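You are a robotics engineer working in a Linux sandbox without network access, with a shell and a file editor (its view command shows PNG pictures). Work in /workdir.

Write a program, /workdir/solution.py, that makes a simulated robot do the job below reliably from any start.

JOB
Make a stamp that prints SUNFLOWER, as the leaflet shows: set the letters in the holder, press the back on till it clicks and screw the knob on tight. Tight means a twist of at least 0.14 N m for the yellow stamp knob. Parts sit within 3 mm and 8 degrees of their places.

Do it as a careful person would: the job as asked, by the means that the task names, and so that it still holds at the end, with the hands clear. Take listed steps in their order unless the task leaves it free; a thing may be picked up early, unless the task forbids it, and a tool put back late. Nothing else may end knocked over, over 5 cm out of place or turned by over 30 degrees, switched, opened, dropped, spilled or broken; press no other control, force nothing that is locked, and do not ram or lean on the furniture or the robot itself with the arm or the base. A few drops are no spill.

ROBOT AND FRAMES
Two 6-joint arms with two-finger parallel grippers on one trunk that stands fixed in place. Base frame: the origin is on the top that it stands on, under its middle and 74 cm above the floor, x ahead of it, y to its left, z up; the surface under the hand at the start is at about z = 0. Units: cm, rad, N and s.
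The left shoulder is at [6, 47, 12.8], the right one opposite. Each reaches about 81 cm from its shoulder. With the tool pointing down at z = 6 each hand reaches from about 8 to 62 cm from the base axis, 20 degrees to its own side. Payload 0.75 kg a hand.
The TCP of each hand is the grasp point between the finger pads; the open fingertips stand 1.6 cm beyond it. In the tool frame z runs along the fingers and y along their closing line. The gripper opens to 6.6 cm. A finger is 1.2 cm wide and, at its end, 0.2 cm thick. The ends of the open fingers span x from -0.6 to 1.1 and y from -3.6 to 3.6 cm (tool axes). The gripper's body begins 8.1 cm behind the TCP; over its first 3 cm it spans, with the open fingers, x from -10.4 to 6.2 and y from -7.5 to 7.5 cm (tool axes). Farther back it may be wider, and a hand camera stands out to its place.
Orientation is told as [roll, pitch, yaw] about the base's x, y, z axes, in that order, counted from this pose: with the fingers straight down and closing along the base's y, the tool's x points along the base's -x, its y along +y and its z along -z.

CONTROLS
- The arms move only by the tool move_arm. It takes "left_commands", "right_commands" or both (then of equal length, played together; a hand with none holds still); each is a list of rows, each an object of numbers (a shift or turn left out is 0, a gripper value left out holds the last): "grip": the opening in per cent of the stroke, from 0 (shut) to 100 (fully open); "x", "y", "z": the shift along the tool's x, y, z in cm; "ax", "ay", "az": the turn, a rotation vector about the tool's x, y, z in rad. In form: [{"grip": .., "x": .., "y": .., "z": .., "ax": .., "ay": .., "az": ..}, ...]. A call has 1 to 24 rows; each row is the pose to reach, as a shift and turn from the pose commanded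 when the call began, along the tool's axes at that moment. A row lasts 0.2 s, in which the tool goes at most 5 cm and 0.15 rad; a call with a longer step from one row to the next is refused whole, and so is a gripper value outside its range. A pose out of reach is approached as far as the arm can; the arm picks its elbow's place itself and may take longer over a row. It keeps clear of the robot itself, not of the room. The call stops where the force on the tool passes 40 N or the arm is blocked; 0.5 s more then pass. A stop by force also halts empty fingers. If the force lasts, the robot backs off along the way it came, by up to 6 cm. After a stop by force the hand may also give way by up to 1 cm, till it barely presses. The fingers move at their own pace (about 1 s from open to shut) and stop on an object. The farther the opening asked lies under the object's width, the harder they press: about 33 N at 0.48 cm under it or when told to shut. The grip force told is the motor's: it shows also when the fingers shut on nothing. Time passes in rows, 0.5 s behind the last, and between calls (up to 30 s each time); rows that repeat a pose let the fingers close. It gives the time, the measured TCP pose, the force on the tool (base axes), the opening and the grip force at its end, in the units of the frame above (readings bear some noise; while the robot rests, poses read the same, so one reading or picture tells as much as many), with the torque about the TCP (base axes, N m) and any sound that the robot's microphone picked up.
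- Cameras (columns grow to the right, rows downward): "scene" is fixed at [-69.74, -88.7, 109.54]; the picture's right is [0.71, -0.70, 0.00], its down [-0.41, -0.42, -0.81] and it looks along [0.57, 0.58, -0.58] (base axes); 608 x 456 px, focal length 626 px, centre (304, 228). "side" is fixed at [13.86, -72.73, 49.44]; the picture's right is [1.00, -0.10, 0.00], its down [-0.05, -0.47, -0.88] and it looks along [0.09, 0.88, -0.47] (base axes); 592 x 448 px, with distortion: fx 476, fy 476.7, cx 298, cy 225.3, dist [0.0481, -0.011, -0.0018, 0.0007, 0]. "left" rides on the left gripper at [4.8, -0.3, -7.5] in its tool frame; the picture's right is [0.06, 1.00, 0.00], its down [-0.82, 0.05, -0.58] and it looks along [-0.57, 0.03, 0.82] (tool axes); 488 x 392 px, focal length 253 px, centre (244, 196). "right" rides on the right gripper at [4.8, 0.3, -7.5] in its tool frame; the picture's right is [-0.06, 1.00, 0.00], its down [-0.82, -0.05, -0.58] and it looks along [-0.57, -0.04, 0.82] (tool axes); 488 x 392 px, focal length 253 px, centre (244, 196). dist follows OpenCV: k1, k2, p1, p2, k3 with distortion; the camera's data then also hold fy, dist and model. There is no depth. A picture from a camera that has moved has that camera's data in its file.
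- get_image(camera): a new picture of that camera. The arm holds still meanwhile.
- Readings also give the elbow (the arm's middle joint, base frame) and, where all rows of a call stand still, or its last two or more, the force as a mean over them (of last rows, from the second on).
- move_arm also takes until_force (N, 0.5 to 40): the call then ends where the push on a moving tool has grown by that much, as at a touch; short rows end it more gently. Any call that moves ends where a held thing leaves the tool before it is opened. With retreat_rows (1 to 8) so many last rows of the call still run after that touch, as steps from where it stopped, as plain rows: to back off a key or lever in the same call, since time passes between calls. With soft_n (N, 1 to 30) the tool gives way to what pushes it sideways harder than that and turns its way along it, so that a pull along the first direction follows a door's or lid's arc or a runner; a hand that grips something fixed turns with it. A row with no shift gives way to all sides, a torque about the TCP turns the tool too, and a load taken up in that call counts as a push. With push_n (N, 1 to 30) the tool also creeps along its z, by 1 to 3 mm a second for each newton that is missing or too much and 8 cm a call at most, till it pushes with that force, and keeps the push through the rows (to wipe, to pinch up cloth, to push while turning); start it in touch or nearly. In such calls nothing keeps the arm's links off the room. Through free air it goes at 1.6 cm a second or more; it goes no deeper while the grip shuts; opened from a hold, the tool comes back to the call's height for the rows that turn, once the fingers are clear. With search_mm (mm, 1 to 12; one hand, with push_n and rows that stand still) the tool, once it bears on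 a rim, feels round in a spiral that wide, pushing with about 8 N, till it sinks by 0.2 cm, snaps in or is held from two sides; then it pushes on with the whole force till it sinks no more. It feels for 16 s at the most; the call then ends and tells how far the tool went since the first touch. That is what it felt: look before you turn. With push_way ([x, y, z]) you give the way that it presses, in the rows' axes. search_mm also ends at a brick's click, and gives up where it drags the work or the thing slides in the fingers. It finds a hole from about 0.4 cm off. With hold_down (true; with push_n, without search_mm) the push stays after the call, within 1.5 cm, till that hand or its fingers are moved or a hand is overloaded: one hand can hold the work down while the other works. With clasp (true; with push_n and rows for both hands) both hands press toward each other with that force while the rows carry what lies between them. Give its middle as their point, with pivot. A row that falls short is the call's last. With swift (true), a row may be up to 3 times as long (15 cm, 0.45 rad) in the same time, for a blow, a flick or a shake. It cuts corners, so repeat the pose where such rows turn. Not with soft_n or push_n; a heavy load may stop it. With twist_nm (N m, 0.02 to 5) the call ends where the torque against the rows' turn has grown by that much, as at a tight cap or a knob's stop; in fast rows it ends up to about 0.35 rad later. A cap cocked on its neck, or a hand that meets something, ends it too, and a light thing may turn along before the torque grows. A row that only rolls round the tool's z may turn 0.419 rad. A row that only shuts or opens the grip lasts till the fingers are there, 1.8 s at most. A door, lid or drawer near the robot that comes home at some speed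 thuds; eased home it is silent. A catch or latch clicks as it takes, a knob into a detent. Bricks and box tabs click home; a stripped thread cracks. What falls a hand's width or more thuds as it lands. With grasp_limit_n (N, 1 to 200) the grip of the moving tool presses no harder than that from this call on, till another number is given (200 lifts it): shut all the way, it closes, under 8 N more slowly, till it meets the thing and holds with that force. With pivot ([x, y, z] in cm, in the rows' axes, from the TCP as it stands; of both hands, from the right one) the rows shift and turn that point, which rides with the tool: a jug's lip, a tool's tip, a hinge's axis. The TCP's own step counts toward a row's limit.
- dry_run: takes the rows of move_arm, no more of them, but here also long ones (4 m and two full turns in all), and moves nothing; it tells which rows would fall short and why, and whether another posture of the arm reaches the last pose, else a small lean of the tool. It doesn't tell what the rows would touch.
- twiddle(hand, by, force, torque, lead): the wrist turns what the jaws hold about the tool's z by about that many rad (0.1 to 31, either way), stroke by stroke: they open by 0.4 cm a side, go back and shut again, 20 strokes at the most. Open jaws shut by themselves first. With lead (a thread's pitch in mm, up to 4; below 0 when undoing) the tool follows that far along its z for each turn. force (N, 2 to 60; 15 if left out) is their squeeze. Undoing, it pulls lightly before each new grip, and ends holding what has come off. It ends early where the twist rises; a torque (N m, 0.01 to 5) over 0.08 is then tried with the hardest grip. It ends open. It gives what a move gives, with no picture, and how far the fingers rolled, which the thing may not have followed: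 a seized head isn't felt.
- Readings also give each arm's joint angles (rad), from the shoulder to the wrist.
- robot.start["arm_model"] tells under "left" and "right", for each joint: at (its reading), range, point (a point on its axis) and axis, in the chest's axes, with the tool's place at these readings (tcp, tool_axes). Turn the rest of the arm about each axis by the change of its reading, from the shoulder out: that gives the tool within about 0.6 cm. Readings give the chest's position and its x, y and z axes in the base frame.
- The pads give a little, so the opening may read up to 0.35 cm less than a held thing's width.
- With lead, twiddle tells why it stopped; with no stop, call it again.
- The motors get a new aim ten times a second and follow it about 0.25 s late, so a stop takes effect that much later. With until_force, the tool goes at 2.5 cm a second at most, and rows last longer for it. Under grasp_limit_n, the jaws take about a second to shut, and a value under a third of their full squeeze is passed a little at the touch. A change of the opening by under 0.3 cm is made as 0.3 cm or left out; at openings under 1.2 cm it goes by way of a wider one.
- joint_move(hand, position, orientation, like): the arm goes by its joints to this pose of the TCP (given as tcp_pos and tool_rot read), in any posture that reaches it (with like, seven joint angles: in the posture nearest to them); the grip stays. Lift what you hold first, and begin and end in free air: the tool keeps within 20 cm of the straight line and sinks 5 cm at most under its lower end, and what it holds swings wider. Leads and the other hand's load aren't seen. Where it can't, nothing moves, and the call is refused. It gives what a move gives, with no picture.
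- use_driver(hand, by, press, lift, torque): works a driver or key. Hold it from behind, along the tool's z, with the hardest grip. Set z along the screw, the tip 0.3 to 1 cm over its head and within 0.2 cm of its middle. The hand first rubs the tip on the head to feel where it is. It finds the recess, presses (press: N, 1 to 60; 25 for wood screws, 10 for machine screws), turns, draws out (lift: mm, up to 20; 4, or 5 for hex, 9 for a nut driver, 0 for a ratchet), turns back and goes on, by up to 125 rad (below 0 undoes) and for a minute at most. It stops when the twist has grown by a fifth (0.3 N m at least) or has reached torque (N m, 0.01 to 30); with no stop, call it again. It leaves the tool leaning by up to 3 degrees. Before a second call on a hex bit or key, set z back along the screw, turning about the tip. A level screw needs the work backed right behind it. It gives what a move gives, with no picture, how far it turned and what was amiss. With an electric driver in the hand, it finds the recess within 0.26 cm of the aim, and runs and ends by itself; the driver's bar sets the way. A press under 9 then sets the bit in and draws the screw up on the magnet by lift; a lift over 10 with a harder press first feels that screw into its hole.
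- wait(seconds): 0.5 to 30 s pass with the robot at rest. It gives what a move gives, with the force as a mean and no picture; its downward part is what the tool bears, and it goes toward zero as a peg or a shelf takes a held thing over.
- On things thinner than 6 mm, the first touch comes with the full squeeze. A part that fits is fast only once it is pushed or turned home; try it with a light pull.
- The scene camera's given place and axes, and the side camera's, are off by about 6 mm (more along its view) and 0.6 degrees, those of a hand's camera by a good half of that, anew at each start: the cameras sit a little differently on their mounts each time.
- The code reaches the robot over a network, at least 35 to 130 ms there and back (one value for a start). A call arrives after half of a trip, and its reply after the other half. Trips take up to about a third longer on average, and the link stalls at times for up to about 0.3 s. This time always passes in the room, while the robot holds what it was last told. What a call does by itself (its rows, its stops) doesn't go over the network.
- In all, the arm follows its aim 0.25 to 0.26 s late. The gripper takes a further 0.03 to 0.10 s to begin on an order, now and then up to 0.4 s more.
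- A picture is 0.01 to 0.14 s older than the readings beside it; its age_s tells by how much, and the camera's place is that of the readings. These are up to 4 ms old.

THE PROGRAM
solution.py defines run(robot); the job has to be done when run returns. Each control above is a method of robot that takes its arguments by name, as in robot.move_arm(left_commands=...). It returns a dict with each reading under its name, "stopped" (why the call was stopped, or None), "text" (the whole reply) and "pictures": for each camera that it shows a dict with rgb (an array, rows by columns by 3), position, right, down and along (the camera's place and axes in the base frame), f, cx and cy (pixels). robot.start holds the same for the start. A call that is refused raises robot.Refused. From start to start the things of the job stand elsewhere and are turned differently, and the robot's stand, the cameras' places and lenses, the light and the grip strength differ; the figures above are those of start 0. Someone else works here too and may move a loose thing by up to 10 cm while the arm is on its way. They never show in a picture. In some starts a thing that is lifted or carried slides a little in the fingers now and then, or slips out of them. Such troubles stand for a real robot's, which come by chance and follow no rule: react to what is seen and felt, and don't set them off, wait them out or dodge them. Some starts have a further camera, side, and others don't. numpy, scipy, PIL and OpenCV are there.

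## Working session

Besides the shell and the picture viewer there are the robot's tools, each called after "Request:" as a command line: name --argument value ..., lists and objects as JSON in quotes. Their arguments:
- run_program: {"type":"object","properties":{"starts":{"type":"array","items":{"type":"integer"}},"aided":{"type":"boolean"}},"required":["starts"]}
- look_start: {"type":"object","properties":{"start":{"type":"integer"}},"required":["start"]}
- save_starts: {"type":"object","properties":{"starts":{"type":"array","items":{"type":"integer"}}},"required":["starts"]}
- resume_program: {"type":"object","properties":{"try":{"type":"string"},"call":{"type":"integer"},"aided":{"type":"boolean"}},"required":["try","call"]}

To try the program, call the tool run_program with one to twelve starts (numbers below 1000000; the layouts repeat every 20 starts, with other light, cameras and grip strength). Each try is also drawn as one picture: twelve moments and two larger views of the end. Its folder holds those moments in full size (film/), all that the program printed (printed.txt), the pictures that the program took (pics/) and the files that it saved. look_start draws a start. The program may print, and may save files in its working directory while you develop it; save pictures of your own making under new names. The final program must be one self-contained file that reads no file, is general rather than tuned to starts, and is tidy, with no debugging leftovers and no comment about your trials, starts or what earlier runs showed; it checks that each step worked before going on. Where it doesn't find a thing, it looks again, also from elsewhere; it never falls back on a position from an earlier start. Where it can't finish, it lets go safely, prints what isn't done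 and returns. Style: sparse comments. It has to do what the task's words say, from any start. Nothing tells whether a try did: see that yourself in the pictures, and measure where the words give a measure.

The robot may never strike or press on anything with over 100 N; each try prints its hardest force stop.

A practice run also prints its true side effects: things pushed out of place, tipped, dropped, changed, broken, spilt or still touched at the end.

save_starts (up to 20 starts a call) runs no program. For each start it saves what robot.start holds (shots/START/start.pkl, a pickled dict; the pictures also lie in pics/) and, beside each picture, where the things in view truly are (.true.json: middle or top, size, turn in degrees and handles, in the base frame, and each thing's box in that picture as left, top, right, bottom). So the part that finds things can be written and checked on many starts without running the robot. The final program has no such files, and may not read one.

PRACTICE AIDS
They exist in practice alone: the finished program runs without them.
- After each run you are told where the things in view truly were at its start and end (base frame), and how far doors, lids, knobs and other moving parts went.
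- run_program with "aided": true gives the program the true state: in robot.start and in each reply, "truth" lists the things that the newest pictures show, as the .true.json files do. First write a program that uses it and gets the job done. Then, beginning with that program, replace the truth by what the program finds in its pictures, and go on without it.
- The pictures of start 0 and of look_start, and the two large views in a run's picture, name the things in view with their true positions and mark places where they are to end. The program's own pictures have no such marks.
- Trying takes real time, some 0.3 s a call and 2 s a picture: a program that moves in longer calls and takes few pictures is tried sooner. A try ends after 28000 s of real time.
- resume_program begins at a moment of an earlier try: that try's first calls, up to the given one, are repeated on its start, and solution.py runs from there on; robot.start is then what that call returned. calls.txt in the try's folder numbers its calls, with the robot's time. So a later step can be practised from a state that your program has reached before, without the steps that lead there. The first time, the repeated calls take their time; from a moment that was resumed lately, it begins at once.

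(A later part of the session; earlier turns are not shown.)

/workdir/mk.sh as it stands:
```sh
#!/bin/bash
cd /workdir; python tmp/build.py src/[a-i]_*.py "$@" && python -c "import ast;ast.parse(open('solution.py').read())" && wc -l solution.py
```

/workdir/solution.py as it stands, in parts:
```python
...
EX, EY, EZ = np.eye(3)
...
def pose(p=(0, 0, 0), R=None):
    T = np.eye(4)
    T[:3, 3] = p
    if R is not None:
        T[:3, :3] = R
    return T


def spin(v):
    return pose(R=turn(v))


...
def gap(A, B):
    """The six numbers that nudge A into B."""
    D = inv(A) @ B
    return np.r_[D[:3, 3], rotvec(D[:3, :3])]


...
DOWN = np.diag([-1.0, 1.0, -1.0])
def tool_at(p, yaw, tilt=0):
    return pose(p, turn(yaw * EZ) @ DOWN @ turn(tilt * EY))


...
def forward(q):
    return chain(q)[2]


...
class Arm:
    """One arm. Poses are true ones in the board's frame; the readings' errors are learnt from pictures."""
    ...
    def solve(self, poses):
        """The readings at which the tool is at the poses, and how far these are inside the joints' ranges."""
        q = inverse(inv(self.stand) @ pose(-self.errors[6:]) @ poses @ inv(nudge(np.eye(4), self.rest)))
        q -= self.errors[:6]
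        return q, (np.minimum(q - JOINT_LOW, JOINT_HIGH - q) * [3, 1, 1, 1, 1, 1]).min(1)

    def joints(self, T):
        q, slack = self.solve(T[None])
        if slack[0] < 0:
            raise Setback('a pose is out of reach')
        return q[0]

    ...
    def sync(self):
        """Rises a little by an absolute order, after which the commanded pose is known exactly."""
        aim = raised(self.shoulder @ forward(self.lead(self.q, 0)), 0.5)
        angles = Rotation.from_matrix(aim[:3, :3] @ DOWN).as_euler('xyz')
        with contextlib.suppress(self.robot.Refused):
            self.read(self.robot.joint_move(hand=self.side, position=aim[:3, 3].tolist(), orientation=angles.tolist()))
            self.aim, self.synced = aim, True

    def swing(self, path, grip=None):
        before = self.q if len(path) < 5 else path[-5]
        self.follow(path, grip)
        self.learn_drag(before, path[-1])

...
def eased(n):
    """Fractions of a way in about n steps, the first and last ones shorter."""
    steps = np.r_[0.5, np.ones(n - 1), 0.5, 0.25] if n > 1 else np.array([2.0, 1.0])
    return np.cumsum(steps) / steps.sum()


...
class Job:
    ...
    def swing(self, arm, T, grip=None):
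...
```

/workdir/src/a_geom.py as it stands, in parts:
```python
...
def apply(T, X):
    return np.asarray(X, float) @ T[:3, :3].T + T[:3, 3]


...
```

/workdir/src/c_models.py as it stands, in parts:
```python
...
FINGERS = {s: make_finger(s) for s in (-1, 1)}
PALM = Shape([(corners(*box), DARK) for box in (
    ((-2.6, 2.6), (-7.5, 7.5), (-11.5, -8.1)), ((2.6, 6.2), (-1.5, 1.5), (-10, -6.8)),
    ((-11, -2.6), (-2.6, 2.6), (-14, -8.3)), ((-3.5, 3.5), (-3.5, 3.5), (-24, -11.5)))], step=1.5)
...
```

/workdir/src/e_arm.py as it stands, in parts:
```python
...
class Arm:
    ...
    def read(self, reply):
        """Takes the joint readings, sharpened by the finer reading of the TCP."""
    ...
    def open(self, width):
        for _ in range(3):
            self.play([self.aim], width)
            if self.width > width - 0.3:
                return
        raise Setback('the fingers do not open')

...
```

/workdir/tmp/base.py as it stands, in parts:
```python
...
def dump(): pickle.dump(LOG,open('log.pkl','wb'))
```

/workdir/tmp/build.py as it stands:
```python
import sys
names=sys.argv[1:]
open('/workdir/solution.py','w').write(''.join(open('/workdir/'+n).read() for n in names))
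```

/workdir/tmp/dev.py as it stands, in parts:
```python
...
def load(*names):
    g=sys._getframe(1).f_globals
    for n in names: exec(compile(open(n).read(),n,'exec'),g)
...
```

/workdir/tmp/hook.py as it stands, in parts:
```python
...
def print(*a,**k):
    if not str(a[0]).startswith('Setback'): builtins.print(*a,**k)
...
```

```bash
cd /workdir; grep -v "!!" runs/020_start3/log.txt | awk '{c=substr($2,2)+0; if (c>=295 && c<=470) print}' | grep -v " look " | cut -c1-170 | head -80
```

```text
 617.6 c296    before [0.2, -0.2, 18.8, 2.4, -3.5, 5.2] [-0.3, 0.2, 1.2]
 619.9 c297    felt [-0.4, -0.3, 8.8, 7.6, 0.5, -3.8] [0.6, 1.5, 0.5]
 624.2 c301 >> set_letter 5
 624.2 c301 PLAN O [3.01, 14.73, 3.04] up1.00 left pitch -14.96 cost 0.0 final 0.0s
 642.7 c312    picked 1.39 [-2.9, 0.2, -4.7, 10.6, -29.5, -7.2]
 650.7 c317    lower [-1.2, 1.0, 46.2, -0.5, -0.0, 0.8] [-1.9, 4.9, -1.1]
 656.7 c323    lower [-2.4, 1.7, 24.7, 3.4, 6.0, 0.3] [-1.3, 4.5, 0.2]
 660.8 c327    before [-0.3, -0.4, 16.5, -2.7, -1.2, -4.6] [0.9, -2.1, -0.1]
 669.7 c330    felt [-2.6, 0.4, 12.3, -6.8, 4.7, -0.9] [1.9, -5.4, -0.6]
 675.7 c336    lower [-1.0, -0.5, 26.7, -2.3, -0.5, -6.5] [1.0, -0.6, 0.2]
 680.5 c341    before [-1.6, -0.7, 17.4, -2.4, 0.6, -4.6] [-0.8, 2.1, 0.4]
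 689.4 c344    felt [-2.3, 0.2, 12.7, -9.9, 5.8, -3.2] [3.6, -8.1, -1.9]
 693.2 c347    lower [-0.6, -0.2, 27.2, 0.1, 0.5, 4.6] [-1.8, 4.6, -0.9]
 698.0 c352    before [-1.6, -1.7, 17.5, -6.3, 3.7, -1.9] [2.1, -6.8, 1.4]
 706.9 c355    felt [-2.4, -0.4, 12.2, -9.9, 3.6, 1.0] [4.6, -5.8, -0.7]
 706.9 c355 SETBACK it does not go in ['make', 'g', 'set_letter', 'insert_peg']
 709.6 c358 >> put_down
 722.8 c366 >> set_letter 5
 722.8 c366 PLAN O [-2.37, -0.29, 3.04] up1.00 left pitch -15.33 cost 0.0 final 0.0s
 733.3 c376    picked 1.39 [-0.3, 0.1, -1.2, 1.3, -1.0, -2.0]
 742.0 c382    lower [-1.2, -0.2, 45.7, 1.5, 1.6, 1.3] [-2.0, 3.4, -0.7]
 746.5 c386    lower [-0.6, -0.4, 26.7, 0.1, 2.6, -1.1] [-1.5, 4.5, -0.3]
 751.3 c391    before [-1.0, 0.9, 20.2, -1.1, -0.1, -2.5] [2.6, -4.8, -0.4]
 760.4 c394    felt [-2.1, 0.3, 13.0, -8.1, 1.5, -0.8] [3.6, -5.2, 0.0]
 766.6 c400    lower [-1.8, 1.0, 25.3, 0.4, 1.6, -2.6] [-0.1, -0.8, 1.0]
 771.5 c405    before [-1.0, -0.4, 17.4, -0.9, 2.9, -1.3] [0.9, -1.8, -0.5]
 780.4 c408    felt [-1.9, 0.3, 13.3, -9.9, -0.8, -0.3] [3.1, -6.3, -0.5]
 786.5 c414    lower [-1.8, 2.2, 24.5, 5.3, 2.3, -0.5] [0.9, -0.4, 1.3]
 791.3 c419    before [-1.6, -1.0, 17.2, -1.0, 3.7, 1.0] [-2.1, 4.4, -0.2]
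 800.3 c422    felt [-2.1, -0.3, 13.2, -6.9, 1.9, -0.0] [3.6, -5.8, 0.4]
 800.3 c422 SETBACK it does not go in ['make', 'g', 'set_letter', 'insert_peg']
 803.0 c425 >> put_down
 815.8 c433 >> set_letter 5
 815.8 c433 PLAN O [-1.83, -1.06, 3.06] up1.00 left pitch -15.41 cost 0.0 final 0.0s
 826.8 c443    picked 1.39 [-3.0, -0.2, -2.9, -9.5, -21.3, 3.1]
 835.0 c449    lower [-0.7, -1.6, 47.1, -6.0, 0.8, -1.2] [-1.2, 3.3, 0.2]
 840.8 c455    lower [-1.4, 0.8, 25.4, 3.2, 3.9, -0.2] [-1.7, 3.6, -1.3]
 844.1 c458    before [-0.1, -0.2, 16.8, -0.3, 0.8, 0.1] [1.4, -2.2, -0.9]
 849.6 c460    felt [-0.1, 0.5, 10.8, -8.1, 0.1, -3.7] [2.7, -6.0, -1.0]
 854.1 c464 >> set_letter 6
 854.1 c464 PLAN W [0.03, -22.56, 3.03] up1.00 right pitch -15.01 cost 0.0 final 0.0s
```

```bash
cd /workdir; sed -n 312,375p runs/020_start3/texts.txt | cut -c1-190
```

```text
312 get_image  {'camera': 'left'} taken
313 move_arm left {'left_commands': 9} [24.77, -3.0, 12.54] [-2.1, 4.7, -1.0] [-0.07, -0.07, 0.01] 1.39 time: 645.7 | stops so far: 1, the hardest at 40 N
314 get_image  {'camera': 'left'} taken
315 move_arm left {'left_commands': 8} [24.84, -2.71, 10.4] [1.0, -0.8, 0.6] [0.06, 0.04, 0.03] 1.39 time: 648.9 | stops so far: 1, the hardest at 40 N
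316 get_image  {'camera': 'left'} taken
317 move_arm left {'left_commands': 1} [24.97, -2.79, 10.51] [-1.9, 4.9, -1.1] [-0.04, -0.05, -0.01] 1.39 time: 650.7 | stops so far: 1, the hardest at 40 N
318 move_arm left {'left_commands': 6} [24.83, -2.72, 8.26] [0.1, -1.2, 2.4] [0.09, 0.03, -0.01] 1.39 time: 652.5 | stops so far: 1, the hardest at 40 N
319 get_image  {'camera': 'left'} taken
320 move_arm left {'left_commands': 1} [24.88, -2.89, 8.56] [-1.2, 4.4, -0.3] [-0.08, -0.01, 0.0] 1.39 time: 654.4 | stops so far: 1, the hardest at 40 N
321 move_arm left {'left_commands': 1} [24.97, -3.06, 8.62] [0.4, -0.6, -0.1] [0.06, 0.04, 0.0] 1.39 time: 655.2 | stops so far: 1, the hardest at 40 N
322 move_arm left {'left_commands': 1} [24.87, -2.68, 8.27] [2.6, -5.6, 0.1] [-0.07, 0.01, -0.01] 1.39 time: 655.9 | stops so far: 1, the hardest at 40 N
323 move_arm left {'left_commands': 1} [24.85, -2.72, 8.46] [-1.3, 4.5, 0.2] [0.08, -0.01, 0.0] 1.39 time: 656.7 | stops so far: 1, the hardest at 40 N
324 move_arm left {'left_commands': 6} [24.84, -2.71, 7.51] [0.7, -3.6, 0.8] [-0.02, 0.02, -0.03] 1.39 time: 658.4 | stops so far: 1, the hardest at 40 N
325 move_arm left {'left_commands': 1} [25.0, -2.84, 7.64] [-1.9, 4.5, 0.0] [-0.07, -0.01, -0.02] 1.39 time: 659.2 | stops so far: 1, the hardest at 40 N
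326 move_arm left {'left_commands': 1} [24.96, -2.91, 7.63] [1.5, -3.7, -0.6] [0.07, 0.04, 0.0] 1.39 time: 660.0 | stops so far: 1, the hardest at 40 N
327 move_arm left {'left_commands': 1} [25.02, -2.91, 7.63] [0.9, -2.1, -0.1] [-0.03, 0.0, 0.06] 1.39 time: 660.8 | stops so far: 1, the hardest at 40 N
328 move_arm left {'left_commands': 8} [24.91, -2.94, 7.22] [1.6, 0.6, 12.8] [0.21, 0.17, -0.03] 1.39 time: 663.0 | stops so far: 1, the hardest at 40 N
329 move_arm left {'left_commands': 14} [24.86, -2.91, 7.22] [2.4, -4.6, -0.4] [-0.01, 0.0, 0.0] 1.39 time: 666.3 | stops so far: 1, the hardest at 40 N
330 move_arm left {'left_commands': 14} [24.8, -2.81, 7.21] [1.9, -5.4, -0.6] [0.09, 0.02, -0.04] 1.39 time: 669.7 | stops so far: 1, the hardest at 40 N
331 move_arm left {'left_commands': 7} [24.97, -2.91, 9.04] [0.1, -0.1, -2.9] [-0.03, -0.06, 0.0] 1.39 time: 671.7 | stops so far: 1, the hardest at 40 N
332 get_image  {'camera': 'left'} taken
333 move_arm left {'left_commands': 1} [24.8, -2.83, 8.9] [-0.2, 1.0, 0.5] [-0.06, -0.04, 0.02] 1.39 time: 673.4 | stops so far: 1, the hardest at 40 N
334 move_arm left {'left_commands': 1} [24.82, -2.8, 8.73] [0.0, 2.0, 0.4] [0.0, 0.01, -0.01] 1.39 time: 674.1 | stops so far: 1, the hardest at 40 N
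335 move_arm left {'left_commands': 1} [24.8, -2.81, 8.72] [-1.0, 2.0, 0.7] [-0.04, -0.06, 0.03] 1.39 time: 674.9 | stops so far: 1, the hardest at 40 N
336 move_arm left {'left_commands': 1} [24.84, -2.8, 8.7] [1.0, -0.6, 0.2] [0.09, 0.05, 0.0] 1.39 time: 675.7 | stops so far: 1, the hardest at 40 N
337 move_arm left {'left_commands': 6} [24.76, -2.77, 7.93] [-1.2, -0.6, 0.9] [-0.2, -0.01, 0.02] 1.39 time: 677.4 | stops so far: 1, the hardest at 40 N
338 move_arm left {'left_commands': 1} [24.75, -2.79, 7.83] [-0.9, 2.7, -0.7] [-0.17, -0.02, 0.0] 1.39 time: 678.2 | stops so far: 1, the hardest at 40 N
339 move_arm left {'left_commands': 1} [24.77, -2.8, 7.83] [-1.0, 2.2, -1.0] [0.0, 0.07, -0.03] 1.39 time: 679.0 | stops so far: 1, the hardest at 40 N
340 move_arm left {'left_commands': 1} [24.79, -2.81, 7.78] [-2.0, 2.9, -0.3] [-0.01, 0.04, 0.08] 1.39 time: 679.7 | stops so far: 1, the hardest at 40 N
341 move_arm left {'left_commands': 1} [24.78, -2.81, 7.78] [-0.8, 2.1, 0.4] [0.05, 0.0, -0.04] 1.39 time: 680.5 | stops so far: 1, the hardest at 40 N
342 move_arm left {'left_commands': 8} [24.73, -2.78, 7.27] [-1.5, 0.9, 8.0] [-0.01, 0.04, -0.02] 1.39 time: 682.6 | stops so far: 1, the hardest at 40 N
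343 move_arm left {'left_commands': 14} [24.69, -2.73, 7.25] [1.6, -6.3, -1.9] [-0.18, -0.07, 0.0] 1.39 time: 686.0 | stops so far: 1, the hardest at 40 N
344 move_arm left {'left_commands': 14} [24.71, -2.7, 7.29] [3.6, -8.1, -1.9] [-0.04, -0.07, -0.01] 1.39 time: 689.4 | stops so far: 1, the hardest at 40 N
345 move_arm left {'left_commands': 7} [24.7, -2.78, 9.11] [0.1, 0.4, -2.4] [-0.09, -0.07, -0.01] 1.39 time: 691.3 | stops so far: 1, the hardest at 40 N
346 get_image  {'camera': 'left'} taken
347 move_arm left {'left_commands': 1} [24.92, -2.77, 8.77] [-1.8, 4.6, -0.9] [-0.06, 0.01, 0.0] 1.39 time: 693.2 | stops so far: 1, the hardest at 40 N
348 move_arm left {'left_commands': 6} [24.7, -2.8, 8.09] [-0.9, -1.0, 10.5] [0.12, 0.05, 0.03] 1.39 time: 694.9 | stops so far: 1, the hardest at 40 N
349 move_arm left {'left_commands': 1} [24.71, -2.83, 8.1] [-3.2, 5.0, 1.8] [-0.01, 0.03, -0.01] 1.39 time: 695.7 | stops so far: 1, the hardest at 40 N
350 move_arm left {'left_commands': 1} [24.8, -2.9, 7.93] [-1.5, 2.3, 0.9] [0.04, 0.05, 0.03] 1.39 time: 696.5 | stops so far: 1, the hardest at 40 N
351 move_arm left {'left_commands': 1} [24.81, -2.89, 7.82] [0.6, -3.0, 2.0] [-0.11, 0.02, -0.03] 1.39 time: 697.2 | stops so far: 1, the hardest at 40 N
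352 move_arm left {'left_commands': 1} [24.81, -2.88, 7.8] [2.1, -6.8, 1.4] [-0.26, -0.01, -0.02] 1.39 time: 698.0 | stops so far: 1, the hardest at 40 N
353 move_arm left {'left_commands': 8} [24.77, -2.88, 7.25] [-0.1, -0.8, 8.8] [0.06, 0.11, 0.0] 1.39 time: 700.1 | stops so far: 1, the hardest at 40 N
354 move_arm left {'left_commands': 14} [24.7, -2.82, 7.26] [3.9, -8.8, -0.6] [-0.11, -0.08, -0.01] 1.39 time: 703.5 | stops so far: 1, the hardest at 40 N
355 move_arm left {'left_commands': 14} [24.73, -2.76, 7.25] [4.6, -5.8, -0.7] [-0.04, -0.07, -0.02] 1.39 time: 706.9 | stops so far: 1, the hardest at 40 N
356 move_arm left {'left_commands': 1, 'grasp_limit_n': 200} [24.72, -2.76, 7.26] [3.7, -7.1, -2.3] [-0.08, -0.07, -0.02] 1.39 time: 707.6 | stops so far: 1, the hardest at 40 N
357 move_arm left {'left_commands': 7} [24.67, -2.71, 13.25] [0.5, 0.6, -2.2] [-0.1, 0.0, 0.0] 1.39 time: 709.6 | stops so far: 1, the hardest at 40 N
358 get_image  {'camera': 'left'} taken
359 move_arm left {'left_commands': 8} [30.4, -1.45, 12.74] [-2.4, 4.4, -1.1] [-0.06, 0.0, 0.01] 1.39 time: 714.7 | stops so far: 1, the hardest at 40 N
360 get_image  {'camera': 'left'} taken
361 move_arm left {'left_commands': 9} [30.43, -1.29, 6.18] [0.9, -0.8, 1.6] [0.05, 0.04, 0.01] 1.39 time: 717.5 | stops so far: 1, the hardest at 40 N
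362 get_image  {'camera': 'left'} taken
363 move_arm left {'left_commands': 7} [30.4, -1.59, 5.94] [-2.0, 4.1, 0.7] [0.05, -0.02, -0.04] 1.39 time: 720.1 | stops so far: 1, the hardest at 40 N
364 move_arm left {'left_commands': 1} [30.42, -1.6, 5.97] [-1.9, 4.4, 0.4] [0.02, 0.03, 0.01] 2.29 time: 721.0 | stops so far: 1, the hardest at 40 N
365 move_arm left {'left_commands': 6} [30.34, -1.55, 9.93] [-0.4, 0.8, -1.9] [-0.04, -0.05, -0.03] 2.29 time: 722.8 | stops so far: 1, the hardest at 40 N
366 get_image  {'camera': 'left'} taken
367 move_arm left {'left_commands': 3} [29.96, -1.24, 9.75] [2.5, -4.5, 0.8] [0.04, 0.05, -0.01] 2.88 time: 724.6 | stops so far: 1, the hardest at 40 N
368 get_image  {'camera': 'left'} taken
369 move_arm left {'left_commands': 8} [29.86, -1.14, 4.99] [0.6, -0.7, 1.8] [0.07, 0.03, 0.02] 2.88 time: 727.4 | stops so far: 1, the hardest at 40 N
370 get_image  {'camera': 'left'} taken
371 move_arm left {'left_commands': 1} [29.96, -1.36, 5.01] [-1.8, 4.2, -0.2] [-0.09, 0.0, 0.01] 2.88 time: 728.7 | stops so far: 1, the hardest at 40 N
372 move_arm left {'left_commands': 1} [30.06, -1.4, 5.01] [0.4, -1.9, -0.7] [0.08, 0.04, 0.01] 2.88 time: 729.5 | stops so far: 1, the hardest at 40 N
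373 move_arm left {'left_commands': 1} [30.04, -1.34, 5.1] [1.0, -0.8, -1.4] [-0.03, 0.0, -0.03] 2.88 time: 730.2 | stops so far: 1, the hardest at 40 N
374 move_arm left {'left_commands': 1, 'grasp_limit_n': 200} [30.07, -1.37, 5.27] [1.0, -1.3, -0.2] [0.05, 0.05, 0.03] 1.39 time: 731.2 | stops so far: 1, the hardest at 40 N
375 move_arm left {'left_commands': 8} [29.79, -1.39, 12.87] [0.0, -0.4, -1.4] [-0.07, -0.01, 0.0] 1.39 time: 733.3 | stops so far: 1, the hardest at 40 N
```

```bash
cd /workdir; sed 's/ | stops so far.*$//' runs/020_start3/texts.txt | awk 'length($0)>150' | grep -v "grasp_limit\|twist_nm" | cut -c1-420 | head -12; echo; grep -n "joint_move" runs/020_start3/texts.txt | cut -c1-200 | head
```

```text
132 move_arm right {'right_commands': 19} [5.65, -35.8, 12.62] [1.9, 2.6, 0.6] [0.04, -0.12, -0.02] 6.61 time: 300.7 | right hand out of reach, approached as far as the arm can: row 14 (row 14: the arm would meet the robot's body; short by 0.6 cm and 0.035 rad)
599 move_arm right {'right_commands': 24} [15.72, -45.42, 14.92] [-3.2, -0.9, -1.4] [-0.06, 0.05, 0.0] 6.61 time: 1067.1 | right hand out of reach, approached as far as the arm can: row 20 (row 20: the arm would meet the robot's body; short by 0.8 cm and 0.017 rad)
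601 move_arm right {'right_commands': 8} [14.53, -46.34, 14.17] [3.0, 1.5, 0.6] [0.05, -0.1, 0.0] 6.61 time: 1069.1 | right hand out of reach, approached as far as the arm can: row 3 (row 3: the arm would meet the robot's body; short by 0.9 cm and 0.052 rad)
624 move_arm right {'right_commands': 15} [64.02, -33.1, 43.96] [-2.7, -0.8, -1.6] [0.04, -0.1, 0.0] 6.61 time: 1128.5 | right hand out of reach, approached as far as the arm can: row 8 (row 8: the arm is stretched; short by 0.5 cm and 0.017 rad)
626 move_arm right {'right_commands': 24} [49.17, -58.2, 63.91] [-0.8, 0.6, -2.7] [-0.02, -0.05, -0.05] 6.61 time: 1131.9 | right hand out of reach, approached as far as the arm can: row 8 (row 8: the arm is stretched; short by 2.5 cm and 0.035 rad)
627 move_arm right {'right_commands': 4} [49.49, -57.61, 63.84] [-1.7, 0.4, -1.4] [-0.04, -0.11, -0.05] 6.61 time: 1132.7 | right hand out of reach, approached as far as the arm can: row 1 (row 1: the arm is stretched; short by 1.9 cm and 0.087 rad)
628 move_arm right {'right_commands': 24} [40.28, -55.85, 58.18] [2.6, -1.6, 1.8] [-0.03, -0.09, 0.03] 6.61 time: 1134.5 | right hand out of reach, approached as far as the arm can: row 5 (row 5: joint 6 at its end (1 is at the shoulder); short by 2.7 cm and 0.14 rad)
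629 move_arm right {'right_commands': 21} [61.97, -40.67, 48.07] [-3.4, -0.5, -2.9] [0.03, -0.05, -0.03] 6.61 time: 1137.6 | right hand out of reach, approached as far as the arm can: row 13 (row 13: the arm is stretched; short by 2.5 cm and 0.052 rad)
631 move_arm right {'right_commands': 24} [53.91, -44.36, 48.88] [4.3, -0.2, 3.1] [0.0, 0.16, -0.02] 6.61 time: 1140.3 | right hand out of reach, approached as far as the arm can: row 3 (row 3: joint 6 at its end (1 is at the shoulder); short by 3.3 cm and 0.105 rad)
633 move_arm right {'right_commands': 24} [53.68, -44.44, 48.87] [4.5, 1.4, 4.2] [-0.03, 0.12, -0.03] 6.61 time: 1142.2 | right hand out of reach, approached as far as the arm can: row 1 (row 1: joint 6 at its end (1 is at the shoulder); short by 3.6 cm and 0.122 rad)
636 move_arm right {'right_commands': 23} [52.91, -42.93, 47.58] [3.6, 1.2, 3.3] [0.03, 0.11, -0.02] 6.61 time: 1145.4 | right hand out of reach, approached as far as the arm can: row 2 (row 2: joint 6 at its end (1 is at the shoulder); short by 2.1 cm and 0.07 rad)
638 move_arm right {'right_commands': 20} [52.29, -43.51, 48.35] [3.5, 1.0, 2.0] [0.02, -0.07, 0.02] 6.61 time: 1147.2 | right hand out of reach, approached as far as the arm can: row 1 (row 1: joint 6 at its end (1 is at the shoulder); short by 3.4 cm and 0.087 rad)

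1:1 joint_move left {'hand': 'left'} [34.27, 8.99, 24.17] [-2.5, 4.6, -3.2] [-0.05, 0.0, 0.0] 6.61 time: 3.9
3:3 joint_move right {'hand': 'right'} [30.69, -17.6, 29.0] [-1.9, -3.3, -2.9] [0.08, -0.11, -0.01] 6.61 time: 8.9
140:140 joint_move right {'hand': 'right'} [36.46, -14.88, 10.99] [-1.0, 0.0, -1.4] [0.05, -0.09, 0.03] 6.61 time: 313.7 | stops so far: 1, the hardest at 40 N
600:600 joint_move right {'hand': 'right'} [15.68, -45.45, 15.12] [0.0, -0.9, -1.8] [0.03, -0.07, -0.01] 6.61 time: 1067.9 | stops so far: 2, the hardest at 40 N
```

```bash
cd /workdir; grep -v "!!" runs/020_start3/log.txt | awk '{c=substr($2,2)+0; if (c<295) print}' | grep -v " look " | cut -c1-150 | head -100
```

```text
   0.0 c0 >> set_letter 0
   0.0 c0 >> inspect s?
  11.1 c5 PLAN S [6.21, -13.48, 3.04] up1.00 right pitch -15.1 cost 0.0 final 0.0s
  19.5 c13    picked 1.39 [-0.6, -0.1, -0.9, 1.8, 8.2, -2.5]
  28.2 c18    lower [0.1, 0.5, 47.5, 3.5, 2.5, 4.4] [-0.6, -1.9, 0.6]
  29.9 c20    lower [-0.2, 0.7, 25.4, 1.8, 3.1, 4.6] [0.2, 1.1, 1.9]
  33.0 c22    before [-0.2, 0.3, 16.3, 0.9, 0.3, 1.4] [-1.1, -1.9, 0.3]
  35.1 c23    felt [0.0, 0.8, 8.5, -0.4, 2.7, 3.6] [0.6, 0.7, 1.2]
  39.4 c27 >> set_letter 1
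  39.4 c27 >> inspect l?
  48.5 c30 >> inspect o?
  51.3 c32 >> scan 8
  59.0 c35 >> scan 8
  62.6 c37 >> inspect u?
  77.3 c41 >> inspect u?
  80.0 c43 >> inspect u?
  82.4 c45 >> scan 8
  91.9 c48 >> scan 8
  99.8 c51 >> scan 8
 103.9 c53 >> scan 8
 103.9 c53 >> scan 8
 103.9 c53 >> scan 8
 103.9 c53 >> scan 8
 103.9 c53 >> scan 8
 103.9 c53 >> scan 8
 109.8 c55 >> scan 8
 114.9 c57 >> scan 8
 125.1 c60 >> scan 8
 127.9 c62 >> scan 8
 127.9 c62 >> scan 8
 131.8 c64 >> scan 8
 135.2 c66 >> scan 8
 144.9 c69 >> scan 8
 144.9 c69 >> scan 8
 147.8 c71 >> scan 8
 147.8 c71 >> scan 2
 151.7 c73 >> scan 8
 151.7 c73 >> scan 2
 151.7 c73 >> inspect u?
 165.0 c77 >> inspect u?
 168.4 c79 >> inspect u?
 170.9 c81 SETBACK it was not found ['make', 'g', 'set_letter', 'find']
 170.9 c81 >> set_letter 1
 170.9 c81 >> scan 8
 178.8 c84 >> scan 8
 184.4 c87 >> scan 8
 187.7 c89 >> scan 8
 191.3 c91 >> scan 8
 200.6 c94 >> scan 8
 212.2 c98 >> scan 8
 219.1 c101 >> scan 8
 227.8 c104 >> scan 8
 233.6 c106 >> scan 8
 241.3 c109 >> scan 8
 248.6 c112 >> scan 8
 253.4 c114 >> scan 8
 262.7 c117 >> scan 8
 262.7 c117 >> scan 8
 272.4 c120 >> scan 8
 277.8 c122 >> scan 8
 288.6 c125 >> scan 8
 290.7 c127 >> scan 8
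 290.7 c127 >> scan 8
 293.4 c129 >> scan 8
 296.4 c131 >> scan 8
 300.7 c133 >> scan 8
 300.7 c133 >> scan 8
 304.8 c135 >> scan 8
 307.8 c137 >> inspect l?
 310.8 c138 SETBACK stopped in row 7 (right hand): the force on the tool passed its limit at 40 N (the readings are from after the stop); the commande
 312.9 c139 >> set_letter 1
 312.9 c139 >> inspect l?
 316.1 c142 >> scan 8
 318.7 c144 >> scan 8
 321.7 c146 >> scan 8
 324.9 c148 >> scan 8
 329.4 c150 >> scan 8
 334.1 c152 >> scan 8
 334.1 c152 >> scan 8
 338.6 c154 >> scan 8
 338.6 c154 >> scan 8
 342.4 c156 >> scan 8
 342.4 c156 >> scan 8
 342.4 c156 >> scan 8
 349.8 c159 >> scan 8
 349.8 c159 >> scan 8
 349.8 c159 >> scan 2
 357.4 c162 >> scan 8
 357.4 c162 >> scan 2
 366.0 c165 >> scan 8
 369.9 c167 >> scan 8
 369.9 c167 >> scan 2
 380.1 c170 >> scan 8
 380.1 c170 >> scan 2
 393.7 c174 >> scan 8
 393.7 c174 >> scan 2
 397.4 c176 >> scan 8
 397.4 c176 >> scan 2
 397.4 c176 >> inspect u?
 401.8 c178 >> inspect u?
```

```bash
cd /workdir; sed -n 320,323p runs/020_start3/calls.txt | cut -c1-300; ls shots/3 shots/3/pics | head -20; python - <<'E'
import json,glob,numpy as np
rows=[]
for k in range(20):
    T={}
    for f in glob.glob(f'shots/{k}/pics/*.true.json'):
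        d=json.load(open(f)); d=d['things'] if isinstance(d,dict) else d
        for t in d: T[t['name']]=t
    B=np.array(T['stamp board']['centre'])
    P=[(n,np.array(t['centre'])) for n,t in T.items() if 'centre' in t and any(w in n for w in('peg','back','knob'))]
    d=min((np.hypot(p[0]-6,abs(p[1])-47),n,p.round(0).tolist()) for n,p in P)
    e=max((np.hypot(p[0]-6,abs(p[1])-47),n,p.round(0).tolist()) for n,p in P)
    print(k,len(P),round(d[0],1),d[1:], round(e[0],1),e[1:],[(n[7] if 'peg' in n else n[-4:],round(float(p[2]),1)) for n,p in P if 'peg' in n and p[2]<2.9 or 'knob' in n and abs(p[2]-2.65)>0.15])
E
```

```text
320 654.4 s move_arm
321 655.2 s move_arm
322 655.9 s move_arm
323 656.7 s move_arm
shots/3:
pics
start.pkl

shots/3/pics:
000_left.json
000_left.png
000_left.true.json
000_right.json
000_right.png
000_right.true.json
000_scene.json
000_scene.png
000_scene.true.json
000_side.json
000_side.png
000_side.true.json
0 14 27.3 ('letter d peg', [26.0, 29.0, 3.0]) 58.6 ('stamp back', [44.0, -3.0, 2.0]) [('e', 2.2), ('n', 2.2), ('u', 2.2)]
1 14 27.3 ('letter d peg', [26.0, 29.0, 3.0]) 57.7 ('letter o peg', [44.0, 3.0, 3.0]) []
2 14 27.3 ('letter d peg', [26.0, 29.0, 3.0]) 56.7 ('stamp back', [44.0, -5.0, 2.0]) [('r', 2.2)]
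3 14 24.9 ('letter l peg', [26.0, -32.0, 3.0]) 52.1 ('stamp back', [37.0, 5.0, 2.0]) [('u', 0.8)]
4 14 27.3 ('letter d peg', [26.0, 29.0, 3.0]) 59.5 ('letter o peg', [48.0, -5.0, 3.0]) [('e', 2.2), ('l', 2.2), ('u', 2.2)]
5 14 23.8 ('letter d peg', [22.0, 29.0, 3.0]) 57.0 ('yellow stamp knob', [43.0, -4.0, 3.0]) [('e', 0.8), ('n', 0.8), ('l', 2.2)]
6 14 24.7 ('letter n peg', [28.0, -36.0, 3.0]) 55.7 ('stamp back', [36.0, -0.0, 2.0]) [('e', 2.2), ('l', 2.2), ('u', 2.2)]
7 14 27.3 ('letter d peg', [26.0, 29.0, 3.0]) 61.1 ('letter o peg', [45.0, 0.0, 3.0]) [('r', 2.2)]
8 14 17.8 ('letter r peg', [17.0, 33.0, 2.0]) 58.4 ('yellow stamp knob', [45.0, -4.0, 3.0]) [('r', 2.2), ('n', 2.2), ('l', 0.8)]
9 13 27.4 ('letter l peg', [25.0, -28.0, 3.0]) 56.3 ('stamp back', [38.0, -0.0, 2.0]) [('e', 2.2), ('r', 2.2)]
10 14 24.3 ('letter d peg', [26.0, 34.0, 3.0]) 55.2 ('yellow stamp knob', [37.0, 2.0, 3.0]) [('r', 2.2), ('u', 2.2)]
11 14 27.2 ('letter r peg', [23.0, 26.0, 3.0]) 58.1 ('yellow stamp knob', [46.0, 4.0, 3.0]) [('n', 2.2)]
12 14 27.3 ('letter d peg', [26.0, 29.0, 3.0]) 53.2 ('yellow stamp knob', [43.0, -9.0, 3.0]) [('l', 2.2)]
13 14 27.7 ('letter d peg', [22.0, 24.0, 3.0]) 54.8 ('letter o peg', [38.0, -3.0, 3.0]) [('e', 2.2), ('l', 2.2)]
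14 14 27.3 ('letter d peg', [26.0, 29.0, 3.0]) 58.6 ('letter s peg', [45.0, -3.0, 3.0]) [('n', 0.8), ('l', 2.2), ('u', 0.8)]
15 14 26.0 ('letter l peg', [13.0, -22.0, 2.0]) 53.7 ('yellow stamp knob', [40.0, -6.0, 3.0]) [('r', 2.2), ('l', 2.2)]
16 14 27.3 ('letter d peg', [26.0, 29.0, 3.0]) 60.3 ('letter o peg', [44.0, -0.0, 3.0]) [('u', 2.2)]
17 14 19.6 ('letter r peg', [23.0, 36.0, 3.0]) 52.1 ('letter s peg', [49.0, 17.0, 3.0]) [('n', 2.2), ('l', 2.4), ('u', 2.2)]
18 14 27.3 ('letter d peg', [26.0, 29.0, 3.0]) 57.6 ('yellow stamp knob', [42.0, -2.0, 3.0]) [('l', 2.2)]
19 14 22.0 ('letter d peg', [26.0, 39.0, 3.0]) 59.5 ('yellow stamp knob', [45.0, -2.0, 3.0]) [('n', 2.2)]
```

```bash
cd /workdir; cat > tmp/probe.py <<'E'

import pickle
def run(robot):
    rng=np.random.default_rng(1); out=[]
    arm=Arm(robot,'right',np.eye(4)); arm.sync()
    q0=arm.joints(tool_at((34,-35,22),0)); arm.swing(list(arm.q+(q0-arm.q)*eased(10)[:,None]))
    n=0
    while n<450:
        p=np.r_[rng.uniform(-5,32),rng.uniform(-62,0),rng.choice([rng.uniform(1.5,6),rng.uniform(6,20)])]
        if not (np.hypot(p[0]-6,p[1]+47)<26 or np.hypot(p[0],p[1])<22): continue
        T=pose(p)@spin(rng.uniform(-np.pi,np.pi)*EZ)@pose(R=DOWN)@spin(rng.normal(size=3)*(0.2,0.35,0))
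        q,s=arm.solve(T[None])
        if s[0]<0.05: continue
        n+=1
        path=[arm.q+(q[0]-arm.q)*t for t in np.r_[np.linspace(0.1,0.6,8),np.linspace(0.625,1,16)]]
        rows=[dict(zip(('x','y','z','ax','ay','az'),gap(arm.aim,arm.shoulder@forward(x)).tolist())) for x in path]
        try: t=robot.dry_run(right_commands=rows)['text']
        except robot.Refused as e: t='REF '+str(e)
        out.append((path,t))
    pickle.dump(out,open('probe.pkl','wb'))
    for p,t in out[:6]: print(t[:400])
E
cp solution.py tmp/solution_prev.py; ./mk.sh tmp/probe.py
```

```text
1882 solution.py
```

Request:
run_program --starts '[0]' --aided true

```text
start 0: the program ran to its end; ended at 46 s after 452 calls; force stops 0; side effects: none; picture: runs/021_start0/film.png
truly, at the start (base frame, cm): letter o peg middle [45.2, 13.8, 3.1], turned 159.0 degrees; letter f peg middle [33.3, 33.3, 3.1], turned -78.0 degrees; letter s peg middle [39.5, -11.0, 3.1], turned -136.0 degrees; letter w peg middle [31.9, -9.4, 3.1], turned 165.0 degrees; letter e peg middle [17.5, 8.4, 2.2], turned -113.0 degrees; letter r peg middle [29.5, 27.0, 3.1], turned 16.0 degrees; letter n peg middle [19.6, 19.5, 2.2], turned -80.0 degrees; letter l peg middle [25.0, -0.5, 3.1], turned -165.0 degrees; letter u peg middle [17.3, -19.6, 2.2], turned 101.0 degrees; stamp back middle [44.5, -2.8, 2.0], turned -91.0 degrees; yellow stamp knob middle [34.3, 6.8, 2.7], turned -151.0 degrees; letter y peg middle [33.5, -18.5, 3.3], turned -90.0 degrees; letter a peg middle [33.5, 24.5, 3.3], turned -90.0 degrees; letter holder middle [29.0, 3.0, 4.1], turned -90.0 degrees; letter d peg middle [26.5, 29.0, 3.3], turned -90.0 degrees; stamp board middle [36.5, 3.0, 1.4], turned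 -90.0 degrees
truly, at the end (base frame, cm): letter o peg middle [45.2, 13.8, 3.1], turned 159.0 degrees; letter f peg middle [33.3, 33.3, 3.1], turned -78.0 degrees; letter s peg middle [39.5, -11.0, 3.1], turned -136.0 degrees; letter w peg middle [31.9, -9.4, 3.1], turned 165.0 degrees; letter e peg middle [17.5, 8.4, 2.2], turned -113.0 degrees; letter r peg middle [29.5, 27.0, 3.1], turned 16.0 degrees; letter n peg middle [19.6, 19.5, 2.2], turned -80.0 degrees; letter l peg middle [25.0, -0.5, 3.1], turned -165.0 degrees; letter u peg middle [17.3, -19.6, 2.2], turned 101.0 degrees; stamp back middle [44.5, -2.8, 2.0], turned -91.0 degrees; yellow stamp knob middle [34.3, 6.8, 2.7], turned -151.0 degrees; letter y peg middle [33.5, -18.5, 3.3], turned -90.0 degrees; letter a peg middle [33.5, 24.5, 3.3], turned -90.0 degrees; letter d peg middle [26.5, 29.0, 3.3], turned -90.0 degrees; letter holder middle [29.0, 3.0, 4.1], turned -90.0 degrees; stamp board middle [36.5, 3.0, 1.4], turned -90.0 degrees
every row is in reach
right hand would fall short: row 20, 21, 22, 23, 24 (row 20: joint 6 at its end (1 is at the shoulder); short by 0.4 cm and 1.187 rad; another posture of the arm reaches the last pose)
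every row is in reach
every row is in reach
right hand would fall short: row 20, 21, 22, 23, 24 (row 20: the arm would meet the robot's body; short by 0.6 cm and 0.035 rad; no clear posture reaches the last pose from here)
right hand would fall short: row 12, 13, 14, 15, 16, 17, 18, 19, 20, 21, 22, 23, 24 (row 12: the arm would meet the robot's body; short by 0.4 cm and 0.017 rad; no clear posture reaches the last pose from here)
```

```bash
cd /workdir; cat > tmp/probe_an.py <<'E'
import pickle,re,sys,collections
exec(open('tmp/solution_prev.py').read().split('import pickle,time')[0])
out=pickle.load(open('runs/021_start0/probe.pkl','rb'))
S=pose((6,-47,12.8)); ok=[];bad=[];why=collections.Counter()
for path,t in out:
    m=re.search(r'\(row (\d+): ([^;]*);',t)
    if not m: ok+=path[8:]; why[t[:30]]+=1; continue
    r=int(m[1])-1; why[m[2]]+=1
    ok+=path[8:max(r-1,0)]
    if 'body' in m[2] or 'itself' in m[2]: bad.append(path[r])
    elif 'joint' in m[2]: print(m[2][:9],np.round(path[r],2))
print(why)
P=np.vstack([f.frame+(0,s*3.3,0) for s,f in FINGERS.items()]+[PALM.frame])
def feat(q):
    T=S@forward(q); X=apply(T,P)
    ds=norm(X[:,:2]-S[:2,3],axis=1); dt=norm(X[:,:2],axis=1)
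    return ds.min(),X[ds.argmin(),2],dt.min(),X[dt.argmin(),2],q[2],norm(T[:2,3]-S[:2,3]),norm(T[:2,3]),T[2,3]
B=np.array([feat(q) for q in bad]); O=np.array([feat(q) for q in ok])
np.set_printoptions(precision=1,suppress=True,linewidth=150)
sh=B[:,0]<B[:,2]
print(len(B),sh.sum()); b=B[sh]; print(b[np.argsort(-b[:,0])][:14]); b=B[~sh]; print(b[np.argsort(-b[:,2])][:14])
print('ok',O[np.argsort(O[:,0])][:5],O[np.argsort(O[:,2])][:5])
pickle.dump((ok,bad),open('tmp/okbad.pkl','wb'))
E
python tmp/probe_an.py | tail -60
```

```text
joint 6 a [ 1.08  0.42  1.31  0.28  1.68 -2.1 ]
joint 6 a [ 0.63 -0.32  2.11  0.25  1.63 -2.6 ]
joint 6 a [ 1.08  0.09  1.69  0.1   1.39 -2.09]
joint 6 a [ 1.27 -0.11  2.24 -0.1   1.19 -1.85]
joint 6 a [ 0.81 -0.31  2.51 -0.57  0.88 -2.06]
joint 6 a [ 1.2  -0.05  2.12  0.2   0.81 -2.12]
joint 6 a [ 1.18  0.19  1.89  0.22  0.84 -2.17]
joint 6 a [ 0.91 -0.69  2.72 -0.15  0.8  -2.16]
joint 6 a [ 1.06  0.26  1.68 -0.02  1.35 -2.08]
joint 6 a [ 1.06  0.26  1.66  0.16  1.25 -2.22]
joint 6 a [ 0.93 -0.28  2.2   0.04  1.26 -2.25]
joint 6 a [ 0.89 -0.28  2.6  -0.32  0.75 -2.07]
joint 6 a [ 0.82 -0.32  2.65  0.13  0.68 -2.49]
joint 6 a [ 1.13  0.17  2.04  0.39  0.81 -2.3 ]
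joint 6 a [ 1.08  0.08  2.01  0.02  0.87 -2.15]
joint 6 a [ 1.05  0.49  1.24  0.13  1.8  -2.1 ]
joint 6 a [-0.74 -0.63  2.45 -0.05  1.26  2.5 ]
joint 6 a [-0.69 -0.03  2.21 -0.02  1.45  2.47]
joint 6 a [-0.73 -0.35  2.42  0.27  1.04  2.32]
joint 6 a [-0.64 -0.3   2.46 -0.1   1.03  2.58]
joint 6 a [ 0.64 -0.05  2.37  0.14  1.02 -2.6 ]
joint 6 a [ 1.2   0.18  2.    0.18  1.1  -2.11]
joint 6 a [ 0.81 -0.48  2.26  0.25  1.27 -2.45]
joint 6 a [ 1.05 -0.05  2.17  0.13  1.34 -2.23]
joint 6 a [ 0.6  -0.42  2.14  0.19  1.49 -2.61]
joint 6 a [-0.66 -0.24  2.45  0.28  1.09  2.37]
joint 6 a [ 0.87 -0.76  2.32 -0.01  1.57 -2.3 ]
Counter({'every row is in reach': 280, "the arm would meet the robot's body": 143, 'joint 6 at its end (1 is at the shoulder)': 27})
143 142
[[17.6 13.6 17.8 28.   2.  21.4 28.1 13.2]
 [14.2  7.4 19.4 13.6  2.3 18.1 29.5  7.6]
 [12.3 13.  22.7 11.1  2.5 20.1 28.7  5.4]
 [10.8  7.  52.3  2.5  2.4 15.7 55.3  2.5]
 [10.8 14.  22.3  9.8  2.6 20.  28.1  3.8]
 [10.6 12.1 38.6 13.7  2.5 14.3 43.2  8.1]
 [10.6 15.8 28.1 16.8  2.5 13.8 36.5  7.1]
 [10.6  1.4 49.2  8.2  2.5 14.2 56.3  2. ]
 [10.5 11.9 40.1 13.   2.6 14.2 49.5  3.4]
 [10.5 10.4 40.7  9.1  2.7 21.1 46.2  1.7]
 [10.5 15.2 53.8 13.9  2.5 14.3 60.1  6.8]
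 [10.4  5.4 43.3 13.   2.4 14.3 50.2  5. ]
 [10.4 10.2 48.3 14.7  2.5 15.7 56.1  3.7]
 [10.3 16.  50.8 17.4  2.5 14.6 59.2  7.8]]
[[34.3 38.8  8.7 29.   1.6 47.4 17.4 18.7]]
ok [[ 0.6 21.9 37.3 38.9  2.5  6.6 46.6 16.8]
 [ 0.8 24.3 47.6 25.7  2.6 11.6 56.3 16. ]
 [ 0.8 17.3 44.1 16.2  2.7 11.8 50.  11. ]
 [ 0.9 24.2 47.  27.3  2.5  8.9 56.3 17. ]
 [ 0.9 26.2 37.1 39.4  2.5  7.2 46.2 17.2]] [[36.8 25.1  6.9 28.3  1.5 47.4 15.  17.5]
 [38.4 12.3  7.4 12.6  1.6 44.7 12.   5.8]
 [36.4 25.4  7.7 28.5  1.5 47.  16.  17.6]
 [36.2 16.9  7.9 14.6  1.6 44.4 18.5  5.7]
 [38.1 12.8  8.4 13.   1.6 44.4 13.1  6.3]]
```

```bash
cd /workdir; cat > tmp/probe_an2.py <<'E'
import pickle
exec(open('tmp/solution_prev.py').read().split('import pickle,time')[0])
ok,bad=pickle.load(open('tmp/okbad.pkl','rb')); S=pose((6,-47,12.8))
P=np.vstack([f.frame+(0,s*3.3,0) for s,f in FINGERS.items()]+[PALM.frame])
np.set_printoptions(precision=1,suppress=True,linewidth=150)
def X(q): return apply(S@forward(q),P)
XO=[X(q) for q in ok[::3]]; XB=[X(q) for q in bad]
for r,top in ((8,20),(9,20),(10,20),(11,18),(11,22),(12,22)):
    def hit(x): return ((norm(x[:,:2]-S[:2,3],axis=1)<r)&(x[:,2]<top)).any()
    print(r,top,'bad missed',sum(not hit(x) for x in XB),'of',len(XB),'ok refused',sum(hit(x) for x in XO),'of',len(XO))
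for q,x in zip(bad,XB):
    if not hit(x): print(q,(S@forward(q))[:3,3],(S@forward(q))[:3,2])
import matplotlib
E
python tmp/probe_an2.py 2>&1 | grep -v "Error\|Traceback\|File\|import"
```

```text
8 20 bad missed 59 of 143 ok refused 156 of 1929
9 20 bad missed 38 of 143 ok refused 207 of 1929
10 20 bad missed 22 of 143 ok refused 286 of 1929
11 18 bad missed 4 of 143 ok refused 308 of 1929
11 22 bad missed 4 of 143 ok refused 405 of 1929
12 22 bad missed 4 of 143 ok refused 509 of 1929
[ 1.2  0.2  1.6  0.4  1.1 -2.1] [17.4 -1.  18.7] [-0.2  0.4 -0.9]
[ 1.  -0.2  2.5  0.5  1.  -2.4] [  9.3 -27.1   5.4] [-0.4  0.1 -0.9]
[ 1.2  0.   2.   0.2  1.7 -2.1] [ 10.3 -26.1  13.2] [-0.4 -0.5 -0.8]
[ 1.1  0.1  2.3  0.4  1.6 -2.3] [  5.7 -28.9   7.6] [-0.6 -0.4 -0.6]
```

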